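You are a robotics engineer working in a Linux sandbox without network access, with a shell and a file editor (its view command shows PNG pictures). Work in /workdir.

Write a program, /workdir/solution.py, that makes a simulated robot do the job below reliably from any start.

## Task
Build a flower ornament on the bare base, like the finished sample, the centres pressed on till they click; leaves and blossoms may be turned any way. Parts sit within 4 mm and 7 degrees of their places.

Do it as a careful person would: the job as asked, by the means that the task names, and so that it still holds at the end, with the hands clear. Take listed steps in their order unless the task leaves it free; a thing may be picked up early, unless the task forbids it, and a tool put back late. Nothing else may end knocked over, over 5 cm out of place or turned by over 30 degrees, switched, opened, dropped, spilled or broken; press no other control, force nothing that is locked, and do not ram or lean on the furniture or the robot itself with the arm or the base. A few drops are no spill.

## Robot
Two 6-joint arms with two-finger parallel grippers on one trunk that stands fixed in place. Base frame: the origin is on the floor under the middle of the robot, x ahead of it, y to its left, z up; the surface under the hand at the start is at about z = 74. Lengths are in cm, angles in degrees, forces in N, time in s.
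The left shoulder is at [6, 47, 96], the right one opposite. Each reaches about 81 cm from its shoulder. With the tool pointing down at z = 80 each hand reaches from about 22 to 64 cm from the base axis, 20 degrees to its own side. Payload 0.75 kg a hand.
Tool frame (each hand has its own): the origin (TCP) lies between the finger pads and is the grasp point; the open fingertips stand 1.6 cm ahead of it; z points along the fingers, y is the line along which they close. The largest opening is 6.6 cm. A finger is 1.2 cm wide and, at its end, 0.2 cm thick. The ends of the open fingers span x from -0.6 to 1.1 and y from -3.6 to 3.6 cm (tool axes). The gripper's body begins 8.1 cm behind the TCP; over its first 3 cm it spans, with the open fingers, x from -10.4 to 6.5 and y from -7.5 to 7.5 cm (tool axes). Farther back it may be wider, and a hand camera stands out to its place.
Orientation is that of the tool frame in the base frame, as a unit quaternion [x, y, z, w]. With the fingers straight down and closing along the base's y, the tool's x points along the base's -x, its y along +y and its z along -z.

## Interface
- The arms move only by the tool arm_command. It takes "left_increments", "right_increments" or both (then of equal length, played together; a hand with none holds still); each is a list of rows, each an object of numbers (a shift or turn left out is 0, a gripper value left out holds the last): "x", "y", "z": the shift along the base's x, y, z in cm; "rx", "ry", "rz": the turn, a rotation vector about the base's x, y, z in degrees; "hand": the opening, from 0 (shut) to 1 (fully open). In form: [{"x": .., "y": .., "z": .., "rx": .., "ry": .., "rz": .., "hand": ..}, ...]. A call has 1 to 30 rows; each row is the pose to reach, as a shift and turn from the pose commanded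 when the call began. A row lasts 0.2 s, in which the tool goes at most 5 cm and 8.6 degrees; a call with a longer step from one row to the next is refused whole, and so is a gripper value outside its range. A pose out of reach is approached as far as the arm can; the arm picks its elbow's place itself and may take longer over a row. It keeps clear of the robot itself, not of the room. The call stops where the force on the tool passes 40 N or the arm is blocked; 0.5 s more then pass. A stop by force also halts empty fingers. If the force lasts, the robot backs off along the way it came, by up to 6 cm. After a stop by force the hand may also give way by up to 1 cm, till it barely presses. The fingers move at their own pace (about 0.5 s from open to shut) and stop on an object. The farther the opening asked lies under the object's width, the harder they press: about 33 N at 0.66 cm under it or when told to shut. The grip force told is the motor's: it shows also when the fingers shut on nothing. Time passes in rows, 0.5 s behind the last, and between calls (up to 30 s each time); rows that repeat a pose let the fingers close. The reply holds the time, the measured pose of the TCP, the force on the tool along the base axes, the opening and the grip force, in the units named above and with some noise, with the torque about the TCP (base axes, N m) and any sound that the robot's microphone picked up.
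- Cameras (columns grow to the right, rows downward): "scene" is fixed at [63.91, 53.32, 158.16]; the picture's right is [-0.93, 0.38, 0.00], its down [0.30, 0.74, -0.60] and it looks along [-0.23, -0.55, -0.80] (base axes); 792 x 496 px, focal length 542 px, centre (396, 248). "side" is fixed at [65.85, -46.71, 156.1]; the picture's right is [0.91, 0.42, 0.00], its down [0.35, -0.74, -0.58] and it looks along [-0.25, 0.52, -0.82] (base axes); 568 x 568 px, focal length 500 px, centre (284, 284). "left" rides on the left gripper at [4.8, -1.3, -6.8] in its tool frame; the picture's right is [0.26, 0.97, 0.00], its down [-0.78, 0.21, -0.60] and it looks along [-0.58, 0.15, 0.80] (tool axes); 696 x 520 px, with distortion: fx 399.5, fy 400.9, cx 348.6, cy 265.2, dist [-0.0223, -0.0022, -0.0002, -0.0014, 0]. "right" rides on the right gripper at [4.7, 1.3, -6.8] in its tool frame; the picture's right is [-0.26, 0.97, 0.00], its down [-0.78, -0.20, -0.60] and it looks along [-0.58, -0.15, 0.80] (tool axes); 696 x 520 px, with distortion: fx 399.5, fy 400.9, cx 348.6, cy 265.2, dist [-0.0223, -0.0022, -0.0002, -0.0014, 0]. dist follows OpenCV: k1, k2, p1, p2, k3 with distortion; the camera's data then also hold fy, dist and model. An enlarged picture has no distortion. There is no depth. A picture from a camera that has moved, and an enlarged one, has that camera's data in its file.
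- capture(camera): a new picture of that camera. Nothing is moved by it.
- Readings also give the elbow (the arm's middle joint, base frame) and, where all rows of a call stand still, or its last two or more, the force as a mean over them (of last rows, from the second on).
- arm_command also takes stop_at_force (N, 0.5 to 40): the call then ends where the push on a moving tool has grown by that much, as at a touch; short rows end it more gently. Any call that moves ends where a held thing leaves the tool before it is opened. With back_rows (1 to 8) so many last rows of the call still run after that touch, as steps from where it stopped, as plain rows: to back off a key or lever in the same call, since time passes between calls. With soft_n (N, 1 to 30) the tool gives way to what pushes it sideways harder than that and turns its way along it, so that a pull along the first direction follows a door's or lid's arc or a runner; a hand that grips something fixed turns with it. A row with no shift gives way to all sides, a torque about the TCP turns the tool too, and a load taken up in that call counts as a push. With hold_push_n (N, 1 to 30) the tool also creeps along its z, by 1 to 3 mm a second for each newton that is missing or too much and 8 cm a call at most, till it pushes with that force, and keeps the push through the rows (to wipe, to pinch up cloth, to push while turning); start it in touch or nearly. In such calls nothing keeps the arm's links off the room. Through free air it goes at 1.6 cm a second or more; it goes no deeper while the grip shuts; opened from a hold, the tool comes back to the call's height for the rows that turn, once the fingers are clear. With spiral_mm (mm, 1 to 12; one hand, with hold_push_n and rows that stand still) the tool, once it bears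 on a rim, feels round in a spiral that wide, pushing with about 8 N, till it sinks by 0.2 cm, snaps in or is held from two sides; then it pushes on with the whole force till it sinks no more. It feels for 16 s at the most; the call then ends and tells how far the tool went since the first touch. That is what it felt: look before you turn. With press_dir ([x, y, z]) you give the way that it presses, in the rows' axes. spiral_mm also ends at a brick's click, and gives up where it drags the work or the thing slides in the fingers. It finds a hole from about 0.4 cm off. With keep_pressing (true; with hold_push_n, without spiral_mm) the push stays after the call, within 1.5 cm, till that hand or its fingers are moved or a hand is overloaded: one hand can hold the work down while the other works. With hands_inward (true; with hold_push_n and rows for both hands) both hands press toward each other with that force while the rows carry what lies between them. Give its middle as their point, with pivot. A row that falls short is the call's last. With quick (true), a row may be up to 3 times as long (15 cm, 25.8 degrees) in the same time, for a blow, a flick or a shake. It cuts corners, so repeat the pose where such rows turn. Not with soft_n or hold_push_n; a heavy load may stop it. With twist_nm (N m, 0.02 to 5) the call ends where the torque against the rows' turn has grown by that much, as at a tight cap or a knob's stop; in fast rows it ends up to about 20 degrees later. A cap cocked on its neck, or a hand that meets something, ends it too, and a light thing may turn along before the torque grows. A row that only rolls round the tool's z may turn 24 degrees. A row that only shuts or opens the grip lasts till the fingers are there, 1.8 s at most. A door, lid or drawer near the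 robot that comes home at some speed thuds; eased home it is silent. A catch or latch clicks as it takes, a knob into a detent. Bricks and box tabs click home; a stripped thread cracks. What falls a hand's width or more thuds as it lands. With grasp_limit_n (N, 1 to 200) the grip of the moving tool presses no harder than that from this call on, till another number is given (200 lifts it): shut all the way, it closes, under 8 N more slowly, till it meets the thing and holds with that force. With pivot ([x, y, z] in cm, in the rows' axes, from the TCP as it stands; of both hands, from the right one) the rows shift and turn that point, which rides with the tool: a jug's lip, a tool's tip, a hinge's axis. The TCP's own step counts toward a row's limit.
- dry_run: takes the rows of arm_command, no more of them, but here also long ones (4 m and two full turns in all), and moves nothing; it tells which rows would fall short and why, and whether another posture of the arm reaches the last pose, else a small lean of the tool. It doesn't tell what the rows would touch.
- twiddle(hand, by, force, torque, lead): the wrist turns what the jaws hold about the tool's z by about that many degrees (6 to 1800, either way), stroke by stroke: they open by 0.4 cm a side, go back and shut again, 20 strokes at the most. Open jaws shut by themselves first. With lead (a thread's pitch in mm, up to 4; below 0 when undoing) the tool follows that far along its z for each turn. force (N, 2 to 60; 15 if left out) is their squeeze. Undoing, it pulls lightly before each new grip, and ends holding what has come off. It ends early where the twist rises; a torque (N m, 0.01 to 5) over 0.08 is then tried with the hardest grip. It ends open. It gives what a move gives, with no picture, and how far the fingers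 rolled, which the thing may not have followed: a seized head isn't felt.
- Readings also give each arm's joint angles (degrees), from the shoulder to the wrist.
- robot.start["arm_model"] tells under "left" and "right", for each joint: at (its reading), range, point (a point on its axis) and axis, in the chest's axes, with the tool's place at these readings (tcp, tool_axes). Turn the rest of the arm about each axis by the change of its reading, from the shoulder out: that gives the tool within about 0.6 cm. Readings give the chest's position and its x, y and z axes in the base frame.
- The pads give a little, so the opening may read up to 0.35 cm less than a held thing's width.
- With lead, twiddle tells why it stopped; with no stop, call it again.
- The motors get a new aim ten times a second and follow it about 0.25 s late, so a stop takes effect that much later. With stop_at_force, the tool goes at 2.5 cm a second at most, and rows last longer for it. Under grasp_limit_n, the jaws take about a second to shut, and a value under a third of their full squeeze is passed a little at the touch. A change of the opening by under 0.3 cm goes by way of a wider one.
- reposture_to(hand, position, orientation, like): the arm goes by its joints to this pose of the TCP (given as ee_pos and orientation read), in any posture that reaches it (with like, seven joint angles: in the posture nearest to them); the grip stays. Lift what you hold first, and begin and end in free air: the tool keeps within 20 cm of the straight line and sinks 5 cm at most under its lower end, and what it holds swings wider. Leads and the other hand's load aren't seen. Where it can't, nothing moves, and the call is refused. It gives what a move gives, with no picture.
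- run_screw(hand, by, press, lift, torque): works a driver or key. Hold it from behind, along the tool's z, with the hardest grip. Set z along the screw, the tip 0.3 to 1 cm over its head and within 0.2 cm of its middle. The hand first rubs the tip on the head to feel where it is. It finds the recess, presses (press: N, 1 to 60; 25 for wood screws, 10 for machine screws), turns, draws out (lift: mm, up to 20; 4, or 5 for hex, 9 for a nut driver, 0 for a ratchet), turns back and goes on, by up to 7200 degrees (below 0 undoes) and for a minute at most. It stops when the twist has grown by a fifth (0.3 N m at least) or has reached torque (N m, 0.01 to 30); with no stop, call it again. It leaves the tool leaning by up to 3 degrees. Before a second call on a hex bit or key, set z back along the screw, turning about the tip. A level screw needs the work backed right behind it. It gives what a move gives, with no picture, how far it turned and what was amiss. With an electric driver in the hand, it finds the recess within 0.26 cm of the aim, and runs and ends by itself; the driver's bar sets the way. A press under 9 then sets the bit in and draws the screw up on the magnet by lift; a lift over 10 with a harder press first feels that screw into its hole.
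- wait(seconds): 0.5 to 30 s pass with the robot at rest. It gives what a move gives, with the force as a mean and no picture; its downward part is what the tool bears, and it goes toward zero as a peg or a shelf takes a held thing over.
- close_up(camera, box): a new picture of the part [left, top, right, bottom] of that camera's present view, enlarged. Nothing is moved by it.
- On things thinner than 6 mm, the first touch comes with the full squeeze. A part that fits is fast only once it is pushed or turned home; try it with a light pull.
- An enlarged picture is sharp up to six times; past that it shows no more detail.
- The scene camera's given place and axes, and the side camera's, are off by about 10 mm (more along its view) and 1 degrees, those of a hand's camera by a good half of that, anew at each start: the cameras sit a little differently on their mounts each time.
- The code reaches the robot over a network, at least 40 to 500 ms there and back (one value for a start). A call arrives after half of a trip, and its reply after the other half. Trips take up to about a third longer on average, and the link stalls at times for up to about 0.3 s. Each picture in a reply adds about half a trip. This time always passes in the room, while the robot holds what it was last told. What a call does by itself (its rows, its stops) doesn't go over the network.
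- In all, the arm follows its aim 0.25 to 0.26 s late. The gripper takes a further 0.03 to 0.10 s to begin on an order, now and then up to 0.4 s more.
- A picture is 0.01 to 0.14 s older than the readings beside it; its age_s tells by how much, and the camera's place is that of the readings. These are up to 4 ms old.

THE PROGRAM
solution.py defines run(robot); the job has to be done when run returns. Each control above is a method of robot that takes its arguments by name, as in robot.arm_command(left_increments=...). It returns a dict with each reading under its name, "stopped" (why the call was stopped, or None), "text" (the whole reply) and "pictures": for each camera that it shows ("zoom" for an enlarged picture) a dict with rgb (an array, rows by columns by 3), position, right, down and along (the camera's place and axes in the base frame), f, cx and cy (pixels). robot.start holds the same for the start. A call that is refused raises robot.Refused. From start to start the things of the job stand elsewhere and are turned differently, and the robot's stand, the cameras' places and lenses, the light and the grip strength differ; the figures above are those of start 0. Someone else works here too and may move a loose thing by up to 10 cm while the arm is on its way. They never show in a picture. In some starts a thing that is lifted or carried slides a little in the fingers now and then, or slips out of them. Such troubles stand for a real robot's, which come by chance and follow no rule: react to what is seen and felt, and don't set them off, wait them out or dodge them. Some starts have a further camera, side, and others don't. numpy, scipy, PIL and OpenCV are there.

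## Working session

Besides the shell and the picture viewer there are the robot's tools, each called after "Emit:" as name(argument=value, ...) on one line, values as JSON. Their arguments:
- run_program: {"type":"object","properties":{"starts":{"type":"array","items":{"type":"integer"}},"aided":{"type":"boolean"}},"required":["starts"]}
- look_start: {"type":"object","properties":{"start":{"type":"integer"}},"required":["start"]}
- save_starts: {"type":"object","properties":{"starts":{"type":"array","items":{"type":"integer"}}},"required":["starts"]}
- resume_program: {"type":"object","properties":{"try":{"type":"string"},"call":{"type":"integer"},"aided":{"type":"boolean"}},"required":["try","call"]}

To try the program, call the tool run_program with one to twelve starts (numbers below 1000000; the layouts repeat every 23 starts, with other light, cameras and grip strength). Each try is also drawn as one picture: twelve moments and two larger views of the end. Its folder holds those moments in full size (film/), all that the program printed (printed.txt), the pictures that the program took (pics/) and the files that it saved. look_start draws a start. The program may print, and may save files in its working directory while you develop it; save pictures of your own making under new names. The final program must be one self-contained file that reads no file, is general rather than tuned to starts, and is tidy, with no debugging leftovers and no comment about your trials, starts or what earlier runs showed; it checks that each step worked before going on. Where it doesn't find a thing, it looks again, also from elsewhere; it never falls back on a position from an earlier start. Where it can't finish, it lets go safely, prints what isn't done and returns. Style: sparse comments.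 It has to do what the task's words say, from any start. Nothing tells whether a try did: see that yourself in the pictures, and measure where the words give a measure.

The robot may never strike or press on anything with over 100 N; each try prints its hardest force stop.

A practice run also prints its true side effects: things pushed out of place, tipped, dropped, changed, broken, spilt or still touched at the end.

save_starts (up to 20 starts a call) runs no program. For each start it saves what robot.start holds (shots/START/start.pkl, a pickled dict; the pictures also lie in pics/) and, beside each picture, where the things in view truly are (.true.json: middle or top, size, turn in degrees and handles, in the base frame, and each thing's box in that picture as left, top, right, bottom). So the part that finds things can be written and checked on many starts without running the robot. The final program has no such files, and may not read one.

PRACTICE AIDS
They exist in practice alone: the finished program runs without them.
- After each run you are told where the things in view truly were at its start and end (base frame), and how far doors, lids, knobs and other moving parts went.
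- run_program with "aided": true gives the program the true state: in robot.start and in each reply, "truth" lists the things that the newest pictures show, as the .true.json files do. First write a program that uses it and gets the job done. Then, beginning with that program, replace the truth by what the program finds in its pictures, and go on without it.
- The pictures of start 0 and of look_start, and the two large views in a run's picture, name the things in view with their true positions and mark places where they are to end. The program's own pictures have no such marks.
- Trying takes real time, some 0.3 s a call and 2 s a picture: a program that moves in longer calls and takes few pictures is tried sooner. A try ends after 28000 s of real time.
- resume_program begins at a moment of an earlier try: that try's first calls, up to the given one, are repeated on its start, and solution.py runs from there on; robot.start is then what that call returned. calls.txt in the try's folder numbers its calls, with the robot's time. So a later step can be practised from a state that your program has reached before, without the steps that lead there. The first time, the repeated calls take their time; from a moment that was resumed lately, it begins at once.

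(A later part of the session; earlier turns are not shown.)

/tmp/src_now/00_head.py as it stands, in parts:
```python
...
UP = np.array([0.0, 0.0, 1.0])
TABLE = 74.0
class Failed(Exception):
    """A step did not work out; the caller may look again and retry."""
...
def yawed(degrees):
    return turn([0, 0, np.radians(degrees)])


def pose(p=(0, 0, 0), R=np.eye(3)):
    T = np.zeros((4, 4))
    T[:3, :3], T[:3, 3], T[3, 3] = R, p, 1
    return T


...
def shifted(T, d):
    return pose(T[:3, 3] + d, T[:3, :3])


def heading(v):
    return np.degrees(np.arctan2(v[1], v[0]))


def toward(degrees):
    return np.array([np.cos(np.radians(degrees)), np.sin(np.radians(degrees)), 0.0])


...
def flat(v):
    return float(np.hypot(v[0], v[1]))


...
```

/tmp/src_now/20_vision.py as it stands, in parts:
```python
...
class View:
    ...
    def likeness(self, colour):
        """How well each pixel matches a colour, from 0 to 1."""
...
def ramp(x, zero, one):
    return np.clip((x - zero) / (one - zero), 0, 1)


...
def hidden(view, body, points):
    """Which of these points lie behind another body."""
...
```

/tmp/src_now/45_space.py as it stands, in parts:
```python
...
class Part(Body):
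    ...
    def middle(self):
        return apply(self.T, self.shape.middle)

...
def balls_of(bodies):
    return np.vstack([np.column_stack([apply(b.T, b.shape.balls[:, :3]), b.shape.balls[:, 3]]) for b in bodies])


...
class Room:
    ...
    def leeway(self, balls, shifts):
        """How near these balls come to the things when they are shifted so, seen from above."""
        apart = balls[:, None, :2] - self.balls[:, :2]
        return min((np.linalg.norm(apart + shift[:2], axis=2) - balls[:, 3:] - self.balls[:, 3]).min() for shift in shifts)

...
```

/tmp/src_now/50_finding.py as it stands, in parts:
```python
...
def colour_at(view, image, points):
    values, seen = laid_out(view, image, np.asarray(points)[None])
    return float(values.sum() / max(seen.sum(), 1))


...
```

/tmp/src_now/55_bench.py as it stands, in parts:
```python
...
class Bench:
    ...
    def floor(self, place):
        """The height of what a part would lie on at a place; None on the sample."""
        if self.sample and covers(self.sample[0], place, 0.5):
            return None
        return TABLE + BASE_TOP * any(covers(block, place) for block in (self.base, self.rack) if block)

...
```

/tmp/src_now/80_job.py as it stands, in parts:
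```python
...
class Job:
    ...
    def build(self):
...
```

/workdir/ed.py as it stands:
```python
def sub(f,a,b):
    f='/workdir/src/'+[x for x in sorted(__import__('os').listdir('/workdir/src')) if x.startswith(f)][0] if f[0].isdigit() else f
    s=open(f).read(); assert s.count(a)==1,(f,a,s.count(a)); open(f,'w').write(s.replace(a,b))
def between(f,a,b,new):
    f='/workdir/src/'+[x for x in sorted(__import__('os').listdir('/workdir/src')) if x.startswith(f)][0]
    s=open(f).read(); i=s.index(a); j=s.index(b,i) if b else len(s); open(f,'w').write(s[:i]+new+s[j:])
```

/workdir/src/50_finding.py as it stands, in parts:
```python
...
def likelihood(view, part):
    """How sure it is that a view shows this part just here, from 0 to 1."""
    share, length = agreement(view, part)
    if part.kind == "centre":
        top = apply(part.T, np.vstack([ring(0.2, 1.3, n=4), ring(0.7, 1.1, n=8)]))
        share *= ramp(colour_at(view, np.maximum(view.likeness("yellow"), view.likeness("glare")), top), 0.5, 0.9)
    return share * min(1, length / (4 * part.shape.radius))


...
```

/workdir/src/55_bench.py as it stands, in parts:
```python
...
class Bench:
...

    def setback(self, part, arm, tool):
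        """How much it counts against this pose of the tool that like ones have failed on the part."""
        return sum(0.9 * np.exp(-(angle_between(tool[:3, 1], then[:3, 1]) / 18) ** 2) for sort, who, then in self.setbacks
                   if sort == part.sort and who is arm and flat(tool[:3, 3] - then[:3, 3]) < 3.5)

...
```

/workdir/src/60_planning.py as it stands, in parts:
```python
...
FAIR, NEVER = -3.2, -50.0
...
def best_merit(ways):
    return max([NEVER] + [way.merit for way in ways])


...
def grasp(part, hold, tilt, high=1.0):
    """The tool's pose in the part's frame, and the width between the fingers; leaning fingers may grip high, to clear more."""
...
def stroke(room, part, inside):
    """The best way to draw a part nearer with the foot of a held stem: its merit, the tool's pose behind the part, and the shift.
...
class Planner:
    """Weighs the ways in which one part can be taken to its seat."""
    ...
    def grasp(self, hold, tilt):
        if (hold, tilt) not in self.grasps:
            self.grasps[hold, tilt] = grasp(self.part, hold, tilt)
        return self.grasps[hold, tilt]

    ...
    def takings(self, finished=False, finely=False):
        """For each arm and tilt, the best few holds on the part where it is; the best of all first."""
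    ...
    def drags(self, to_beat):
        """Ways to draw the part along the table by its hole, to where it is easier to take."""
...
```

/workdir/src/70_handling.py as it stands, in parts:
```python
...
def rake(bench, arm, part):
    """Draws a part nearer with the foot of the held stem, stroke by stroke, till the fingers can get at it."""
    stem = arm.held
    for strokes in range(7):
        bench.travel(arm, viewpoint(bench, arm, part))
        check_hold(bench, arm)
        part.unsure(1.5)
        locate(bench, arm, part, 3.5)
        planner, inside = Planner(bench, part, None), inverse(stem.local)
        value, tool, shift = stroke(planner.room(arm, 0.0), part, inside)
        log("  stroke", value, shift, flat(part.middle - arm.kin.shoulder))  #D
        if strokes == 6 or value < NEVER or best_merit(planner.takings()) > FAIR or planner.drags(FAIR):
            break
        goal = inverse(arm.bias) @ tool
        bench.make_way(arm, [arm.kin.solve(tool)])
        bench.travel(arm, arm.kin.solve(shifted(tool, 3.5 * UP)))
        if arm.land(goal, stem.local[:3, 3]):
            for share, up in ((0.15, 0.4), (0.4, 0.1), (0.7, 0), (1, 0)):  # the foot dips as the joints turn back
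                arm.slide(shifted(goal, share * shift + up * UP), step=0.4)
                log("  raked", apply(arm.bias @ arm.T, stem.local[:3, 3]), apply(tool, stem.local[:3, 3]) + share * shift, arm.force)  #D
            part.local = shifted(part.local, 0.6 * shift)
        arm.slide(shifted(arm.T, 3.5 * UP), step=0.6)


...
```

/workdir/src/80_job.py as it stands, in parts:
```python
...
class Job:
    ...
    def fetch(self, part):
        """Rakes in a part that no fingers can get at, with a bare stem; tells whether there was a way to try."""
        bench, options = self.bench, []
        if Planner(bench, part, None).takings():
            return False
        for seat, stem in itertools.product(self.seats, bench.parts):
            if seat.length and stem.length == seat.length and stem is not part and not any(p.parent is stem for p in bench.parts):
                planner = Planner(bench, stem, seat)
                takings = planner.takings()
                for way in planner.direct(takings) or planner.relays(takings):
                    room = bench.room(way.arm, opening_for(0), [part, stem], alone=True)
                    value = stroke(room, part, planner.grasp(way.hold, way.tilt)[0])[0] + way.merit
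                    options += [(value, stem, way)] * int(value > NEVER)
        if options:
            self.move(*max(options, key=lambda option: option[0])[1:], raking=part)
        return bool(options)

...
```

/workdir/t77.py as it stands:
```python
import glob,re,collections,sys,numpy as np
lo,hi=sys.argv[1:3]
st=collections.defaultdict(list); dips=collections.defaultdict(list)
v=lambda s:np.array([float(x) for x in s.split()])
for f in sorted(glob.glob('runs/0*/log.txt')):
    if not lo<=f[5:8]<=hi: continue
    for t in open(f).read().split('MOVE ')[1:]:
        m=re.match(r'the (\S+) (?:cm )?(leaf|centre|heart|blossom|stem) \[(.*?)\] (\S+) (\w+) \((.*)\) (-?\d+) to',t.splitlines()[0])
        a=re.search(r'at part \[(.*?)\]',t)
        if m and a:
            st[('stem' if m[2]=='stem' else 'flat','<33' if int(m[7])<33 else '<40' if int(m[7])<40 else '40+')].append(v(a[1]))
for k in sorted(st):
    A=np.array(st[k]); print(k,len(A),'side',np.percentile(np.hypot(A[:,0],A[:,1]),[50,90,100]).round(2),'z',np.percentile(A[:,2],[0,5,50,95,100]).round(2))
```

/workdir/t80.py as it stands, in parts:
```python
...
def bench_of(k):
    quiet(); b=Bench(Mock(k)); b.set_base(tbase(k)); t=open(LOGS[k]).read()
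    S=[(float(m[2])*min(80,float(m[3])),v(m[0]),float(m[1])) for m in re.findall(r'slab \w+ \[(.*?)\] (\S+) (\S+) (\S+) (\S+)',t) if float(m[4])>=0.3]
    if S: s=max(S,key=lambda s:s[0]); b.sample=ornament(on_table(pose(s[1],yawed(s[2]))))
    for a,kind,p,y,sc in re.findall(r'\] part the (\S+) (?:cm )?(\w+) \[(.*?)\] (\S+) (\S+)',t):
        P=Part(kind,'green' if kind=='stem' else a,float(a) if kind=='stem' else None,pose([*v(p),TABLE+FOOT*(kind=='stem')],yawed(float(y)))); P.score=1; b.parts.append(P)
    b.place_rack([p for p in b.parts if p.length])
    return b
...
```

```bash
cd /workdir && cat > x14.py <<'E'
from ed import *
sub('55','''    def setback(self, part, arm, tool):''','''    def remote(self, part):
        """Whether a part lies so far off that the arms have to stretch for it, if they reach it at all."""
        return all(flat(part.middle - arm.kin.shoulder) > arm.kin.upper + arm.kin.fore + arm.kin.hand / 2 for arm in self.arms)

    def setback(self, part, arm, tool):''')
sub('80','''        if Planner(bench, part, None).takings():''','''        if not bench.remote(part) or Planner(bench, part, None).takings():''')
sub('80','''"""Rakes in a part that no fingers can get at, with a bare stem;''','''"""Rakes in a part that is beyond the fingers' reach, with a bare stem;''')
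sub('70','''if strokes == 6 or value < NEVER or best_merit''','''if strokes == 6 or value < NEVER or not bench.remote(part) or best_merit''')
sub('50','''        share *= ramp(colour_at(view, np.maximum(view.likeness("yellow"), view.likeness("glare")), top), 0.5, 0.9)''','''        top = top[~hidden(view, part, top)]
        share *= len(top) > 3 and ramp(colour_at(view, np.maximum(view.likeness("yellow"), view.likeness("glare")), top), 0.5, 0.9)''')
E
python3 x14.py; cat > t84.py <<'E'
# paper runs: the job's decisions with parts teleported, and one part displaced when the arm first goes for it
from t80 import *
import io
rng=np.random.default_rng(int(sys.argv[1])); end=time.time()+float(sys.argv[2])
class Over(BaseException): pass
n_all=n_hard=0
while time.time()<end:
    k=int(rng.integers(23)); b=bench_of(k); j=Job(b)
    if len(b.parts)<18: continue
    far=lambda p:min(flat(p-a.kin.shoulder) for a in b.arms)
    flatparts=[p for p in b.parts if not p.length]; victim=flatparts[rng.integers(len(flatparts))]; T0=victim.T
    room=b.room(b.arms[0],1,[victim],alone=True)
    for n in range(100):
        victim.local=T1=pose(T0[:3,3]+rng.uniform(4,10)*toward(rng.uniform(0,360)),T0[:3,:3]@yawed(rng.uniform(-30,30)))
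        if far(victim.middle)<79 and room.leeway(balls_of([victim]),[0*UP])>1.0 and b.floor(victim.middle)==TABLE and victim.middle[0]>18.5: break
    else: continue
    n_all+=1
    if best_merit(Planner(b,victim,None).takings(finished=True))>-2.5: continue
    n_hard+=1; victim.local=T0; story=[]; state=dict(moved=False)
    def move(part,way,raking=None):
        if part is victim and not state['moved']:
            state['moved']=True; victim.local=T1; victim.handy=False; story.append('at%d'%sum(s.part is not None for s in j.seats)); raise Failed('moved')
        if isinstance(way,Drag):
            part.local=shifted(part.local,0.92*way.shift)
            if part is victim: story.append('drag%.1f'%way.merit)
            return
        if part.seat: part.seat.part,part.seat.firm,part.seat=None,False,None
        if raking:
            inside=grasp(part,way.hold,way.tilt)[0]; b.parts.remove(part); n=0
            for n in range(7):
                pl=Planner(b,raking,None); val,tool,shift=stroke(pl.room(way.arm,0.0),raking,inside)
                if n==6 or val<NEVER or not b.remote(raking) or best_merit(pl.takings())>FAIR or pl.drags(FAIR): break
                raking.local=shifted(raking.local,0.7*shift)
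            b.parts.append(part); story.append('rake%s(%s,%d)'%('' if raking is victim else '-OTHER',part.length,n))
        to=way.to; part.parent,part.local,part.handy=to.host,to.local,True
        if part is victim: story.append(('seat' if to in j.seats else 'relay')+'%.1f/%d'%(way.merit,way.tilt))
        if to in j.seats:
            part.seat,to.part,to.firm=to,part,True
            if part is victim and not any('rake' in s for s in story): raise Over
        elif part is victim and not any('rake' in s for s in story): raise Over
    j.move=move; b.search=lambda *a:None; t=time.time(); left=[]
    with contextlib.redirect_stdout(io.StringIO()):
        try: j.build(); left=[str(s) for s in j.seats if not s.firm]
        except Over: pass
    print('%d/%d'%(n_hard,n_all),'L%d'%k,victim.kind,T0[:2,3].round(),'->',T1[:2,3].round(1),'yaw %.0f far %.1f'%(heading(T1[:3,0]),far(T1[:3,3])),*story,'LEFT' if left else 'ok',*left,'%.0fs'%(time.time()-t),flush=True)
E
(python3 t84.py 1 400 > a.txt 2>&1 &); (python3 t84.py 2 400 > b.txt 2>&1 &)
for s in 115 117 120 124; do echo == $s; grep -E -B1 "FAILED|  ! .*stopped" <(grep -E "MOVE|FAILED|NO WAY|  ! .*(stopped|short)|askew" runs/035_start$s/log.txt) | sed 's/np.float64//' | cut -c1-140; done; python3 t77.py 035 035; grep -c raking runs/035*/log.txt | tr '\n' ' '
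```

```text
== 115
[375 647] MOVE the 13.6 cm stem [51.19 18.54 74.81] -1.12 left (240, 0.0, 0.0) 55 to the 13.6 cm stem 
[394 684] FAILED in insertion the 13.6 cm stem could not be seen against its seat
[411 710] FAILED in insertion the 13.6 cm stem could not be seen against its seat
== 117
[97 166] MOVE the green leaf [58.18 -5.61 74.02] -2.56 right (346, 0.0, -0.15) 32 to [ 26. -19.  74.] 
[101 183] FAILED the green leaf is not where it was taken to be
--
[548 940] MOVE the blue blossom [25.1   5.2  74.01] -0.07 right (144, 0.57, 0.0) 26 to the blossom on the 15.6 cm stem 
[560 968]   ! right stopped in row 17 (right hand): the held thing left the tool; the commanded pose is now the measured one stopped in row 
[560 968]   ! short [ 0.6  -2.65  1.74  0.05 -0.05  0.16] [49.1 37.1 54.8  0.4 63.8 -5.2]
[560 968] FAILED the right arm was stopped: stopped in row 17 (right hand): the held thing left the tool; the commanded pose is now the meas
== 120
[102 201] MOVE the orange heart [63.58 -5.9  73.99] -3.57 right (124, (-0.39), -0.8) 37 to [ 24. -18.  74.] 
[112 224] FAILED the orange heart can't be put on as it is held
== 124
[361 602] MOVE the 13.6 cm stem [45.78 13.73 74.8 ] -0.83 right (72, 0.0, 0.0) 55 to the 13.6 cm stem 
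[435 744] FAILED the 13.6 cm stem did not stay on its seat
--
[482 831] MOVE the 13.6 cm stem [ 60.2  -10.76  74.57] -3.16 right (24, 0.0, 0.0) 84 to the 13.6 cm stem 
[494 857] FAILED the 13.6 cm stem is not in the fingers
('flat', '40+') 25 side [0.08 0.14 0.17] z [-0.1  -0.1   0.01  0.11  0.11]
('flat', '<33') 144 side [0.1  0.16 0.18] z [-0.17 -0.1  -0.01  0.1   0.15]
('flat', '<40') 21 side [0.09 0.15 0.17] z [-0.09 -0.09 -0.01  0.05  0.07]
('stem', '40+') 24 side [0.09 0.15 0.16] z [-0.21 -0.11 -0.02  0.08  0.16]
('stem', '<33') 7 side [0.11 0.15 0.16] z [-0.1  -0.08  0.    0.08  0.09]
('stem', '<40') 22 side [0.09 0.16 0.2 ] z [-0.11 -0.1  -0.06  0.04  0.09]
runs/035_start115/log.txt:0 runs/035_start116/log.txt:0 runs/035_start117/log.txt:0 runs/035_start118/log.txt:0 runs/035_start119/log.txt:0 runs/035_start120/log.txt:0 runs/035_start121/log.txt:1 runs/035_start122/log.txt:2 runs/035_start123/log.txt:0 runs/035_start124/log.txt:2 runs/035_start125/log.txt:0 runs/035_start149/log.txt:0 
```

```bash
cd /workdir && ls && echo ---- && tail -n 40 a.txt && echo ---- && tail -n 40 b.txt; ps aux | grep t84 | head
```

```text
a.txt
b.txt
build.py
cal007.pkl
centres.pkl
chk.py
chk2.py
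dbg
dev.py
devtail.py
e1.py
e2.py
e3.py
e4.py
e60.py
e61.py
e62.py
e63.py
e64.py
ed.py
endm.py
h0.pkl
h1.pkl
holds
lint.py
mont.py
o.png
old
pics
pops.py
runs
s023_135.pkl
shots
solution.py
src
start0
sv
t1.py
t10.py
t11.py
t12.py
t13.py
t14.py
t15.py
t16.py
t17.py
t18.py
t19.py
t2.py
t20.py
t21.py
t22.py
t22_1.pkl
t22_2.pkl
t23.py
t24.py
t25.py
t26.py
t27.py
t28.py
t29.py
t3.py
t30.py
t31.pkl
t31.py
t32.py
t33.py
t34.py
t35.py
t36.py
t37.py
t38.py
t39.py
t4.py
t40.py
t41.py
t42.py
t43.py
t5.py
t6.py
t60.py
t61.py
t62.py
t63.py
t64.py
t65.py
t66.py
t67.py
t68.py
t69.py
t70.py
t71.py
t72.py
t73.py
t74.py
t75.py
t76.py
t77.py
t78.py
t79.py
t8.py
t80.py
t81.py
t82.py
t83.py
t84.py
t9.py
v
v.png
x1.py
x10.py
x11.py
x12.py
x13.py
x14.py
x2.py
x3.py
x4.py
x5.py
x6.py
x7.py
x8.py
x9.py
----
----
agent     3411  0.0  0.0   4320  2680 ?        S    14:19   0:00 grep t84
```

```bash
cd /workdir && wc -l src/*.py && cat src/80_job.py && cat t84.py
```

```text
   108 src/00_head.py
   146 src/10_shapes.py
   360 src/20_vision.py
   269 src/30_arm.py
    81 src/40_calibration.py
   181 src/45_space.py
   174 src/50_finding.py
   459 src/55_bench.py
   291 src/60_planning.py
   498 src/70_handling.py
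   136 src/80_job.py
  2703 total


# ---------------------------------------------------------------- the job

class Job:
    def __init__(self, bench):
        self.bench, self.seats = bench, seats_on(bench.base)

    def move(self, part, way, raking=None):
        """Takes a part along a way; with a stem, another part may be raked in on the way."""
        if isinstance(way, Drag):
            log("MOVE drag", part, part.T[:3, 3], way.merit, way.arm.hand, *way[2:])  #D
            drag(self.bench, part, way)
            return
        log("MOVE", part, part.T[:3, 3], way.merit, way.arm.hand, way.hold, way.tilt, "to", way.to if way.to in self.seats else way.to.T[:3, 3], "raking" * bool(raking))  #D
        if part.seat:
            part.seat.part, part.seat.firm, part.seat = None, False, None
        take(self.bench, way.arm, part, way.hold, way.tilt)
        if raking:
            attempt(self.bench.robot, rake, self.bench, way.arm, raking, goes=1)
        way.to.firm = put(self.bench, way.arm, way.to)
        part.handy = True
        if way.to in self.seats:
            part.seat, way.to.part = way.to, part

    def fetch(self, part):
        """Rakes in a part that is beyond the fingers' reach, with a bare stem; tells whether there was a way to try."""
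        bench, options = self.bench, []
        if not bench.remote(part) or Planner(bench, part, None).takings():
            return False
        for seat, stem in itertools.product(self.seats, bench.parts):
            if seat.length and stem.length == seat.length and stem is not part and not any(p.parent is stem for p in bench.parts):
                planner = Planner(bench, stem, seat)
                takings = planner.takings()
                for way in planner.direct(takings) or planner.relays(takings):
                    room = bench.room(way.arm, opening_for(0), [part, stem], alone=True)
                    value = stroke(room, part, planner.grasp(way.hold, way.tilt)[0])[0] + way.merit
                    options += [(value, stem, way)] * int(value > NEVER)
        if options:
            self.move(*max(options, key=lambda option: option[0])[1:], raking=part)
        return bool(options)

    def clear_the_way(self):
        """Brings nearer the parts that are out of reach, or that the flowers would shut off."""
        for part in self.bench.loose():
            seat = next((seat for seat in self.seats if seat.part is None and seat.takes(part)), None)
            for _ in range(5 if seat and not part.length and not part.handy else 0):
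                planner = Planner(self.bench, part, seat)
                part.handy = part.handy or (not part.awry and best_merit(planner.takings(finished=True)) > -2.5)
                if part.handy or part not in self.bench.parts:
                    break
                ways = planner.ways(to_seat=False)
                if ways:
                    self.move(part, ways[0])
                elif not self.fetch(part):
                    break

    def look_for(self, seat):
        """Searches the table if no part for a seat is known, or if a part has just gone missing."""
        bench = self.bench
        if bench.last_seen is not None or not any(seat.takes(part) for part in bench.parts):
            near, bench.last_seen = bench.last_seen, None
            bench.search(bench.base.T[:3, 3] if near is None else near, bench.complete)

    def fill(self, seat):
        """One go toward filling a seat; tells whether there was anything to try."""
        self.look_for(seat)
        if seat.kind in ("stem", "leaf"):
            self.clear_the_way()
        parts = [part for part in self.bench.parts if seat.takes(part) and seat.ready]
        options = [(way, part) for part in parts for way in Planner(self.bench, part, seat).ways()[:1]]
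        if not options:
            log("NO WAY", seat, [p.T[:3, 3] for p in parts])  #D
            return self.bench.last_seen is not None or any(self.fetch(part) for part in parts)
        way, part = max(options, key=lambda option: option[0].merit + 3 * option[1].fallen)
        self.move(part, way)
        return True

    def order(self):
        """Hearts first, then any stem that needs an empty hole to change hands in, then the flowers from short to tall."""
        def rank(seat):
            planners = [Planner(self.bench, part, seat) for part in self.bench.parts if seat.length and seat.takes(part)]
            return 0 if seat.kind == "heart" else 1 if any(not planner.direct(planner.takings()) for planner in planners) else 2

        return sorted(self.seats, key=rank)

    def recover(self):
        """After a failure: frees the hands, and makes sure of the base if a part could not be put on."""
        bench = self.bench
        for arm in [arm for arm in bench.arms if arm.held]:
            arm.rest()
            arm.bodies()
            if arm.holding:
                put_down(bench, arm)
                bench.park(arm)
                bench.check_base()
            else:
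                forget(bench, arm.held, "has slipped out")

    def build(self):
        for seat in self.order() * 3:
            for _ in range(6):
                if not seat.ready:
                    break
                try:
                    self.recover()
                    if not self.fill(seat):
                        break
                except (Failed, ValueError, self.bench.robot.Refused) as error:
                    log("FAILED", error if isinstance(error, Failed) else traceback.format_exc())  #D
                    print(f"Trying again: {error}.")


def attempt(robot, step, *arguments, goes=3):
    """Gives a step so many goes; tells whether it went through."""
    for _ in range(goes):
        try:
            step(*arguments)
            return True
        except (Failed, ValueError, robot.Refused) as error:
            log("FAILED", error if isinstance(error, Failed) else traceback.format_exc())  #D
            print(f"A step failed: {error}.")
    return False


def run(robot):
    bench, left = Bench(robot), ["the whole ornament"]
    if attempt(robot, bench.survey):
        for p in bench.parts: log("part", p, p.T[:2, 3], heading(p.T[:3, 0]), p.score)  #D
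        job = Job(bench)
        attempt(robot, job.build)
        attempt(robot, job.recover)
        left = [str(seat) for seat in job.seats if not seat.firm]
    for arm in bench.arms:
        attempt(robot, bench.park, arm)
    print("Not done: " + ", ".join(left) + "." if left else "The ornament is finished.")
# paper runs: the job's decisions with parts teleported, and one part displaced when the arm first goes for it
from t80 import *
import io
rng=np.random.default_rng(int(sys.argv[1])); end=time.time()+float(sys.argv[2])
class Over(BaseException): pass
n_all=n_hard=0
while time.time()<end:
    k=int(rng.integers(23)); b=bench_of(k); j=Job(b)
    if len(b.parts)<18: continue
    far=lambda p:min(flat(p-a.kin.shoulder) for a in b.arms)
    flatparts=[p for p in b.parts if not p.length]; victim=flatparts[rng.integers(len(flatparts))]; T0=victim.T
    room=b.room(b.arms[0],1,[victim],alone=True)
    for n in range(100):
        victim.local=T1=pose(T0[:3,3]+rng.uniform(4,10)*toward(rng.uniform(0,360)),T0[:3,:3]@yawed(rng.uniform(-30,30)))
        if far(victim.middle)<79 and room.leeway(balls_of([victim]),[0*UP])>1.0 and b.floor(victim.middle)==TABLE and victim.middle[0]>18.5: break
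    else: continue
    n_all+=1
    if best_merit(Planner(b,victim,None).takings(finished=True))>-2.5: continue
    n_hard+=1; victim.local=T0; story=[]; state=dict(moved=False)
    def move(part,way,raking=None):
        if part is victim and not state['moved']:
            state['moved']=True; victim.local=T1; victim.handy=False; story.append('at%d'%sum(s.part is not None for s in j.seats)); raise Failed('moved')
        if isinstance(way,Drag):
            part.local=shifted(part.local,0.92*way.shift)
            if part is victim: story.append('drag%.1f'%way.merit)
            return
        if part.seat: part.seat.part,part.seat.firm,part.seat=None,False,None
        if raking:
            inside=grasp(part,way.hold,way.tilt)[0]; b.parts.remove(part); n=0
            for n in range(7):
                pl=Planner(b,raking,None); val,tool,shift=stroke(pl.room(way.arm,0.0),raking,inside)
                if n==6 or val<NEVER or not b.remote(raking) or best_merit(pl.takings())>FAIR or pl.drags(FAIR): break
                raking.local=shifted(raking.local,0.7*shift)
            b.parts.append(part); story.append('rake%s(%s,%d)'%('' if raking is victim else '-OTHER',part.length,n))
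        to=way.to; part.parent,part.local,part.handy=to.host,to.local,True
        if part is victim: story.append(('seat' if to in j.seats else 'relay')+'%.1f/%d'%(way.merit,way.tilt))
        if to in j.seats:
            part.seat,to.part,to.firm=to,part,True
            if part is victim and not any('rake' in s for s in story): raise Over
        elif part is victim and not any('rake' in s for s in story): raise Over
    j.move=move; b.search=lambda *a:None; t=time.time(); left=[]
    with contextlib.redirect_stdout(io.StringIO()):
        try: j.build(); left=[str(s) for s in j.seats if not s.firm]
        except Over: pass
    print('%d/%d'%(n_hard,n_all),'L%d'%k,victim.kind,T0[:2,3].round(),'->',T1[:2,3].round(1),'yaw %.0f far %.1f'%(heading(T1[:3,0]),far(T1[:3,3])),*story,'LEFT' if left else 'ok',*left,'%.0fs'%(time.time()-t),flush=True)
```

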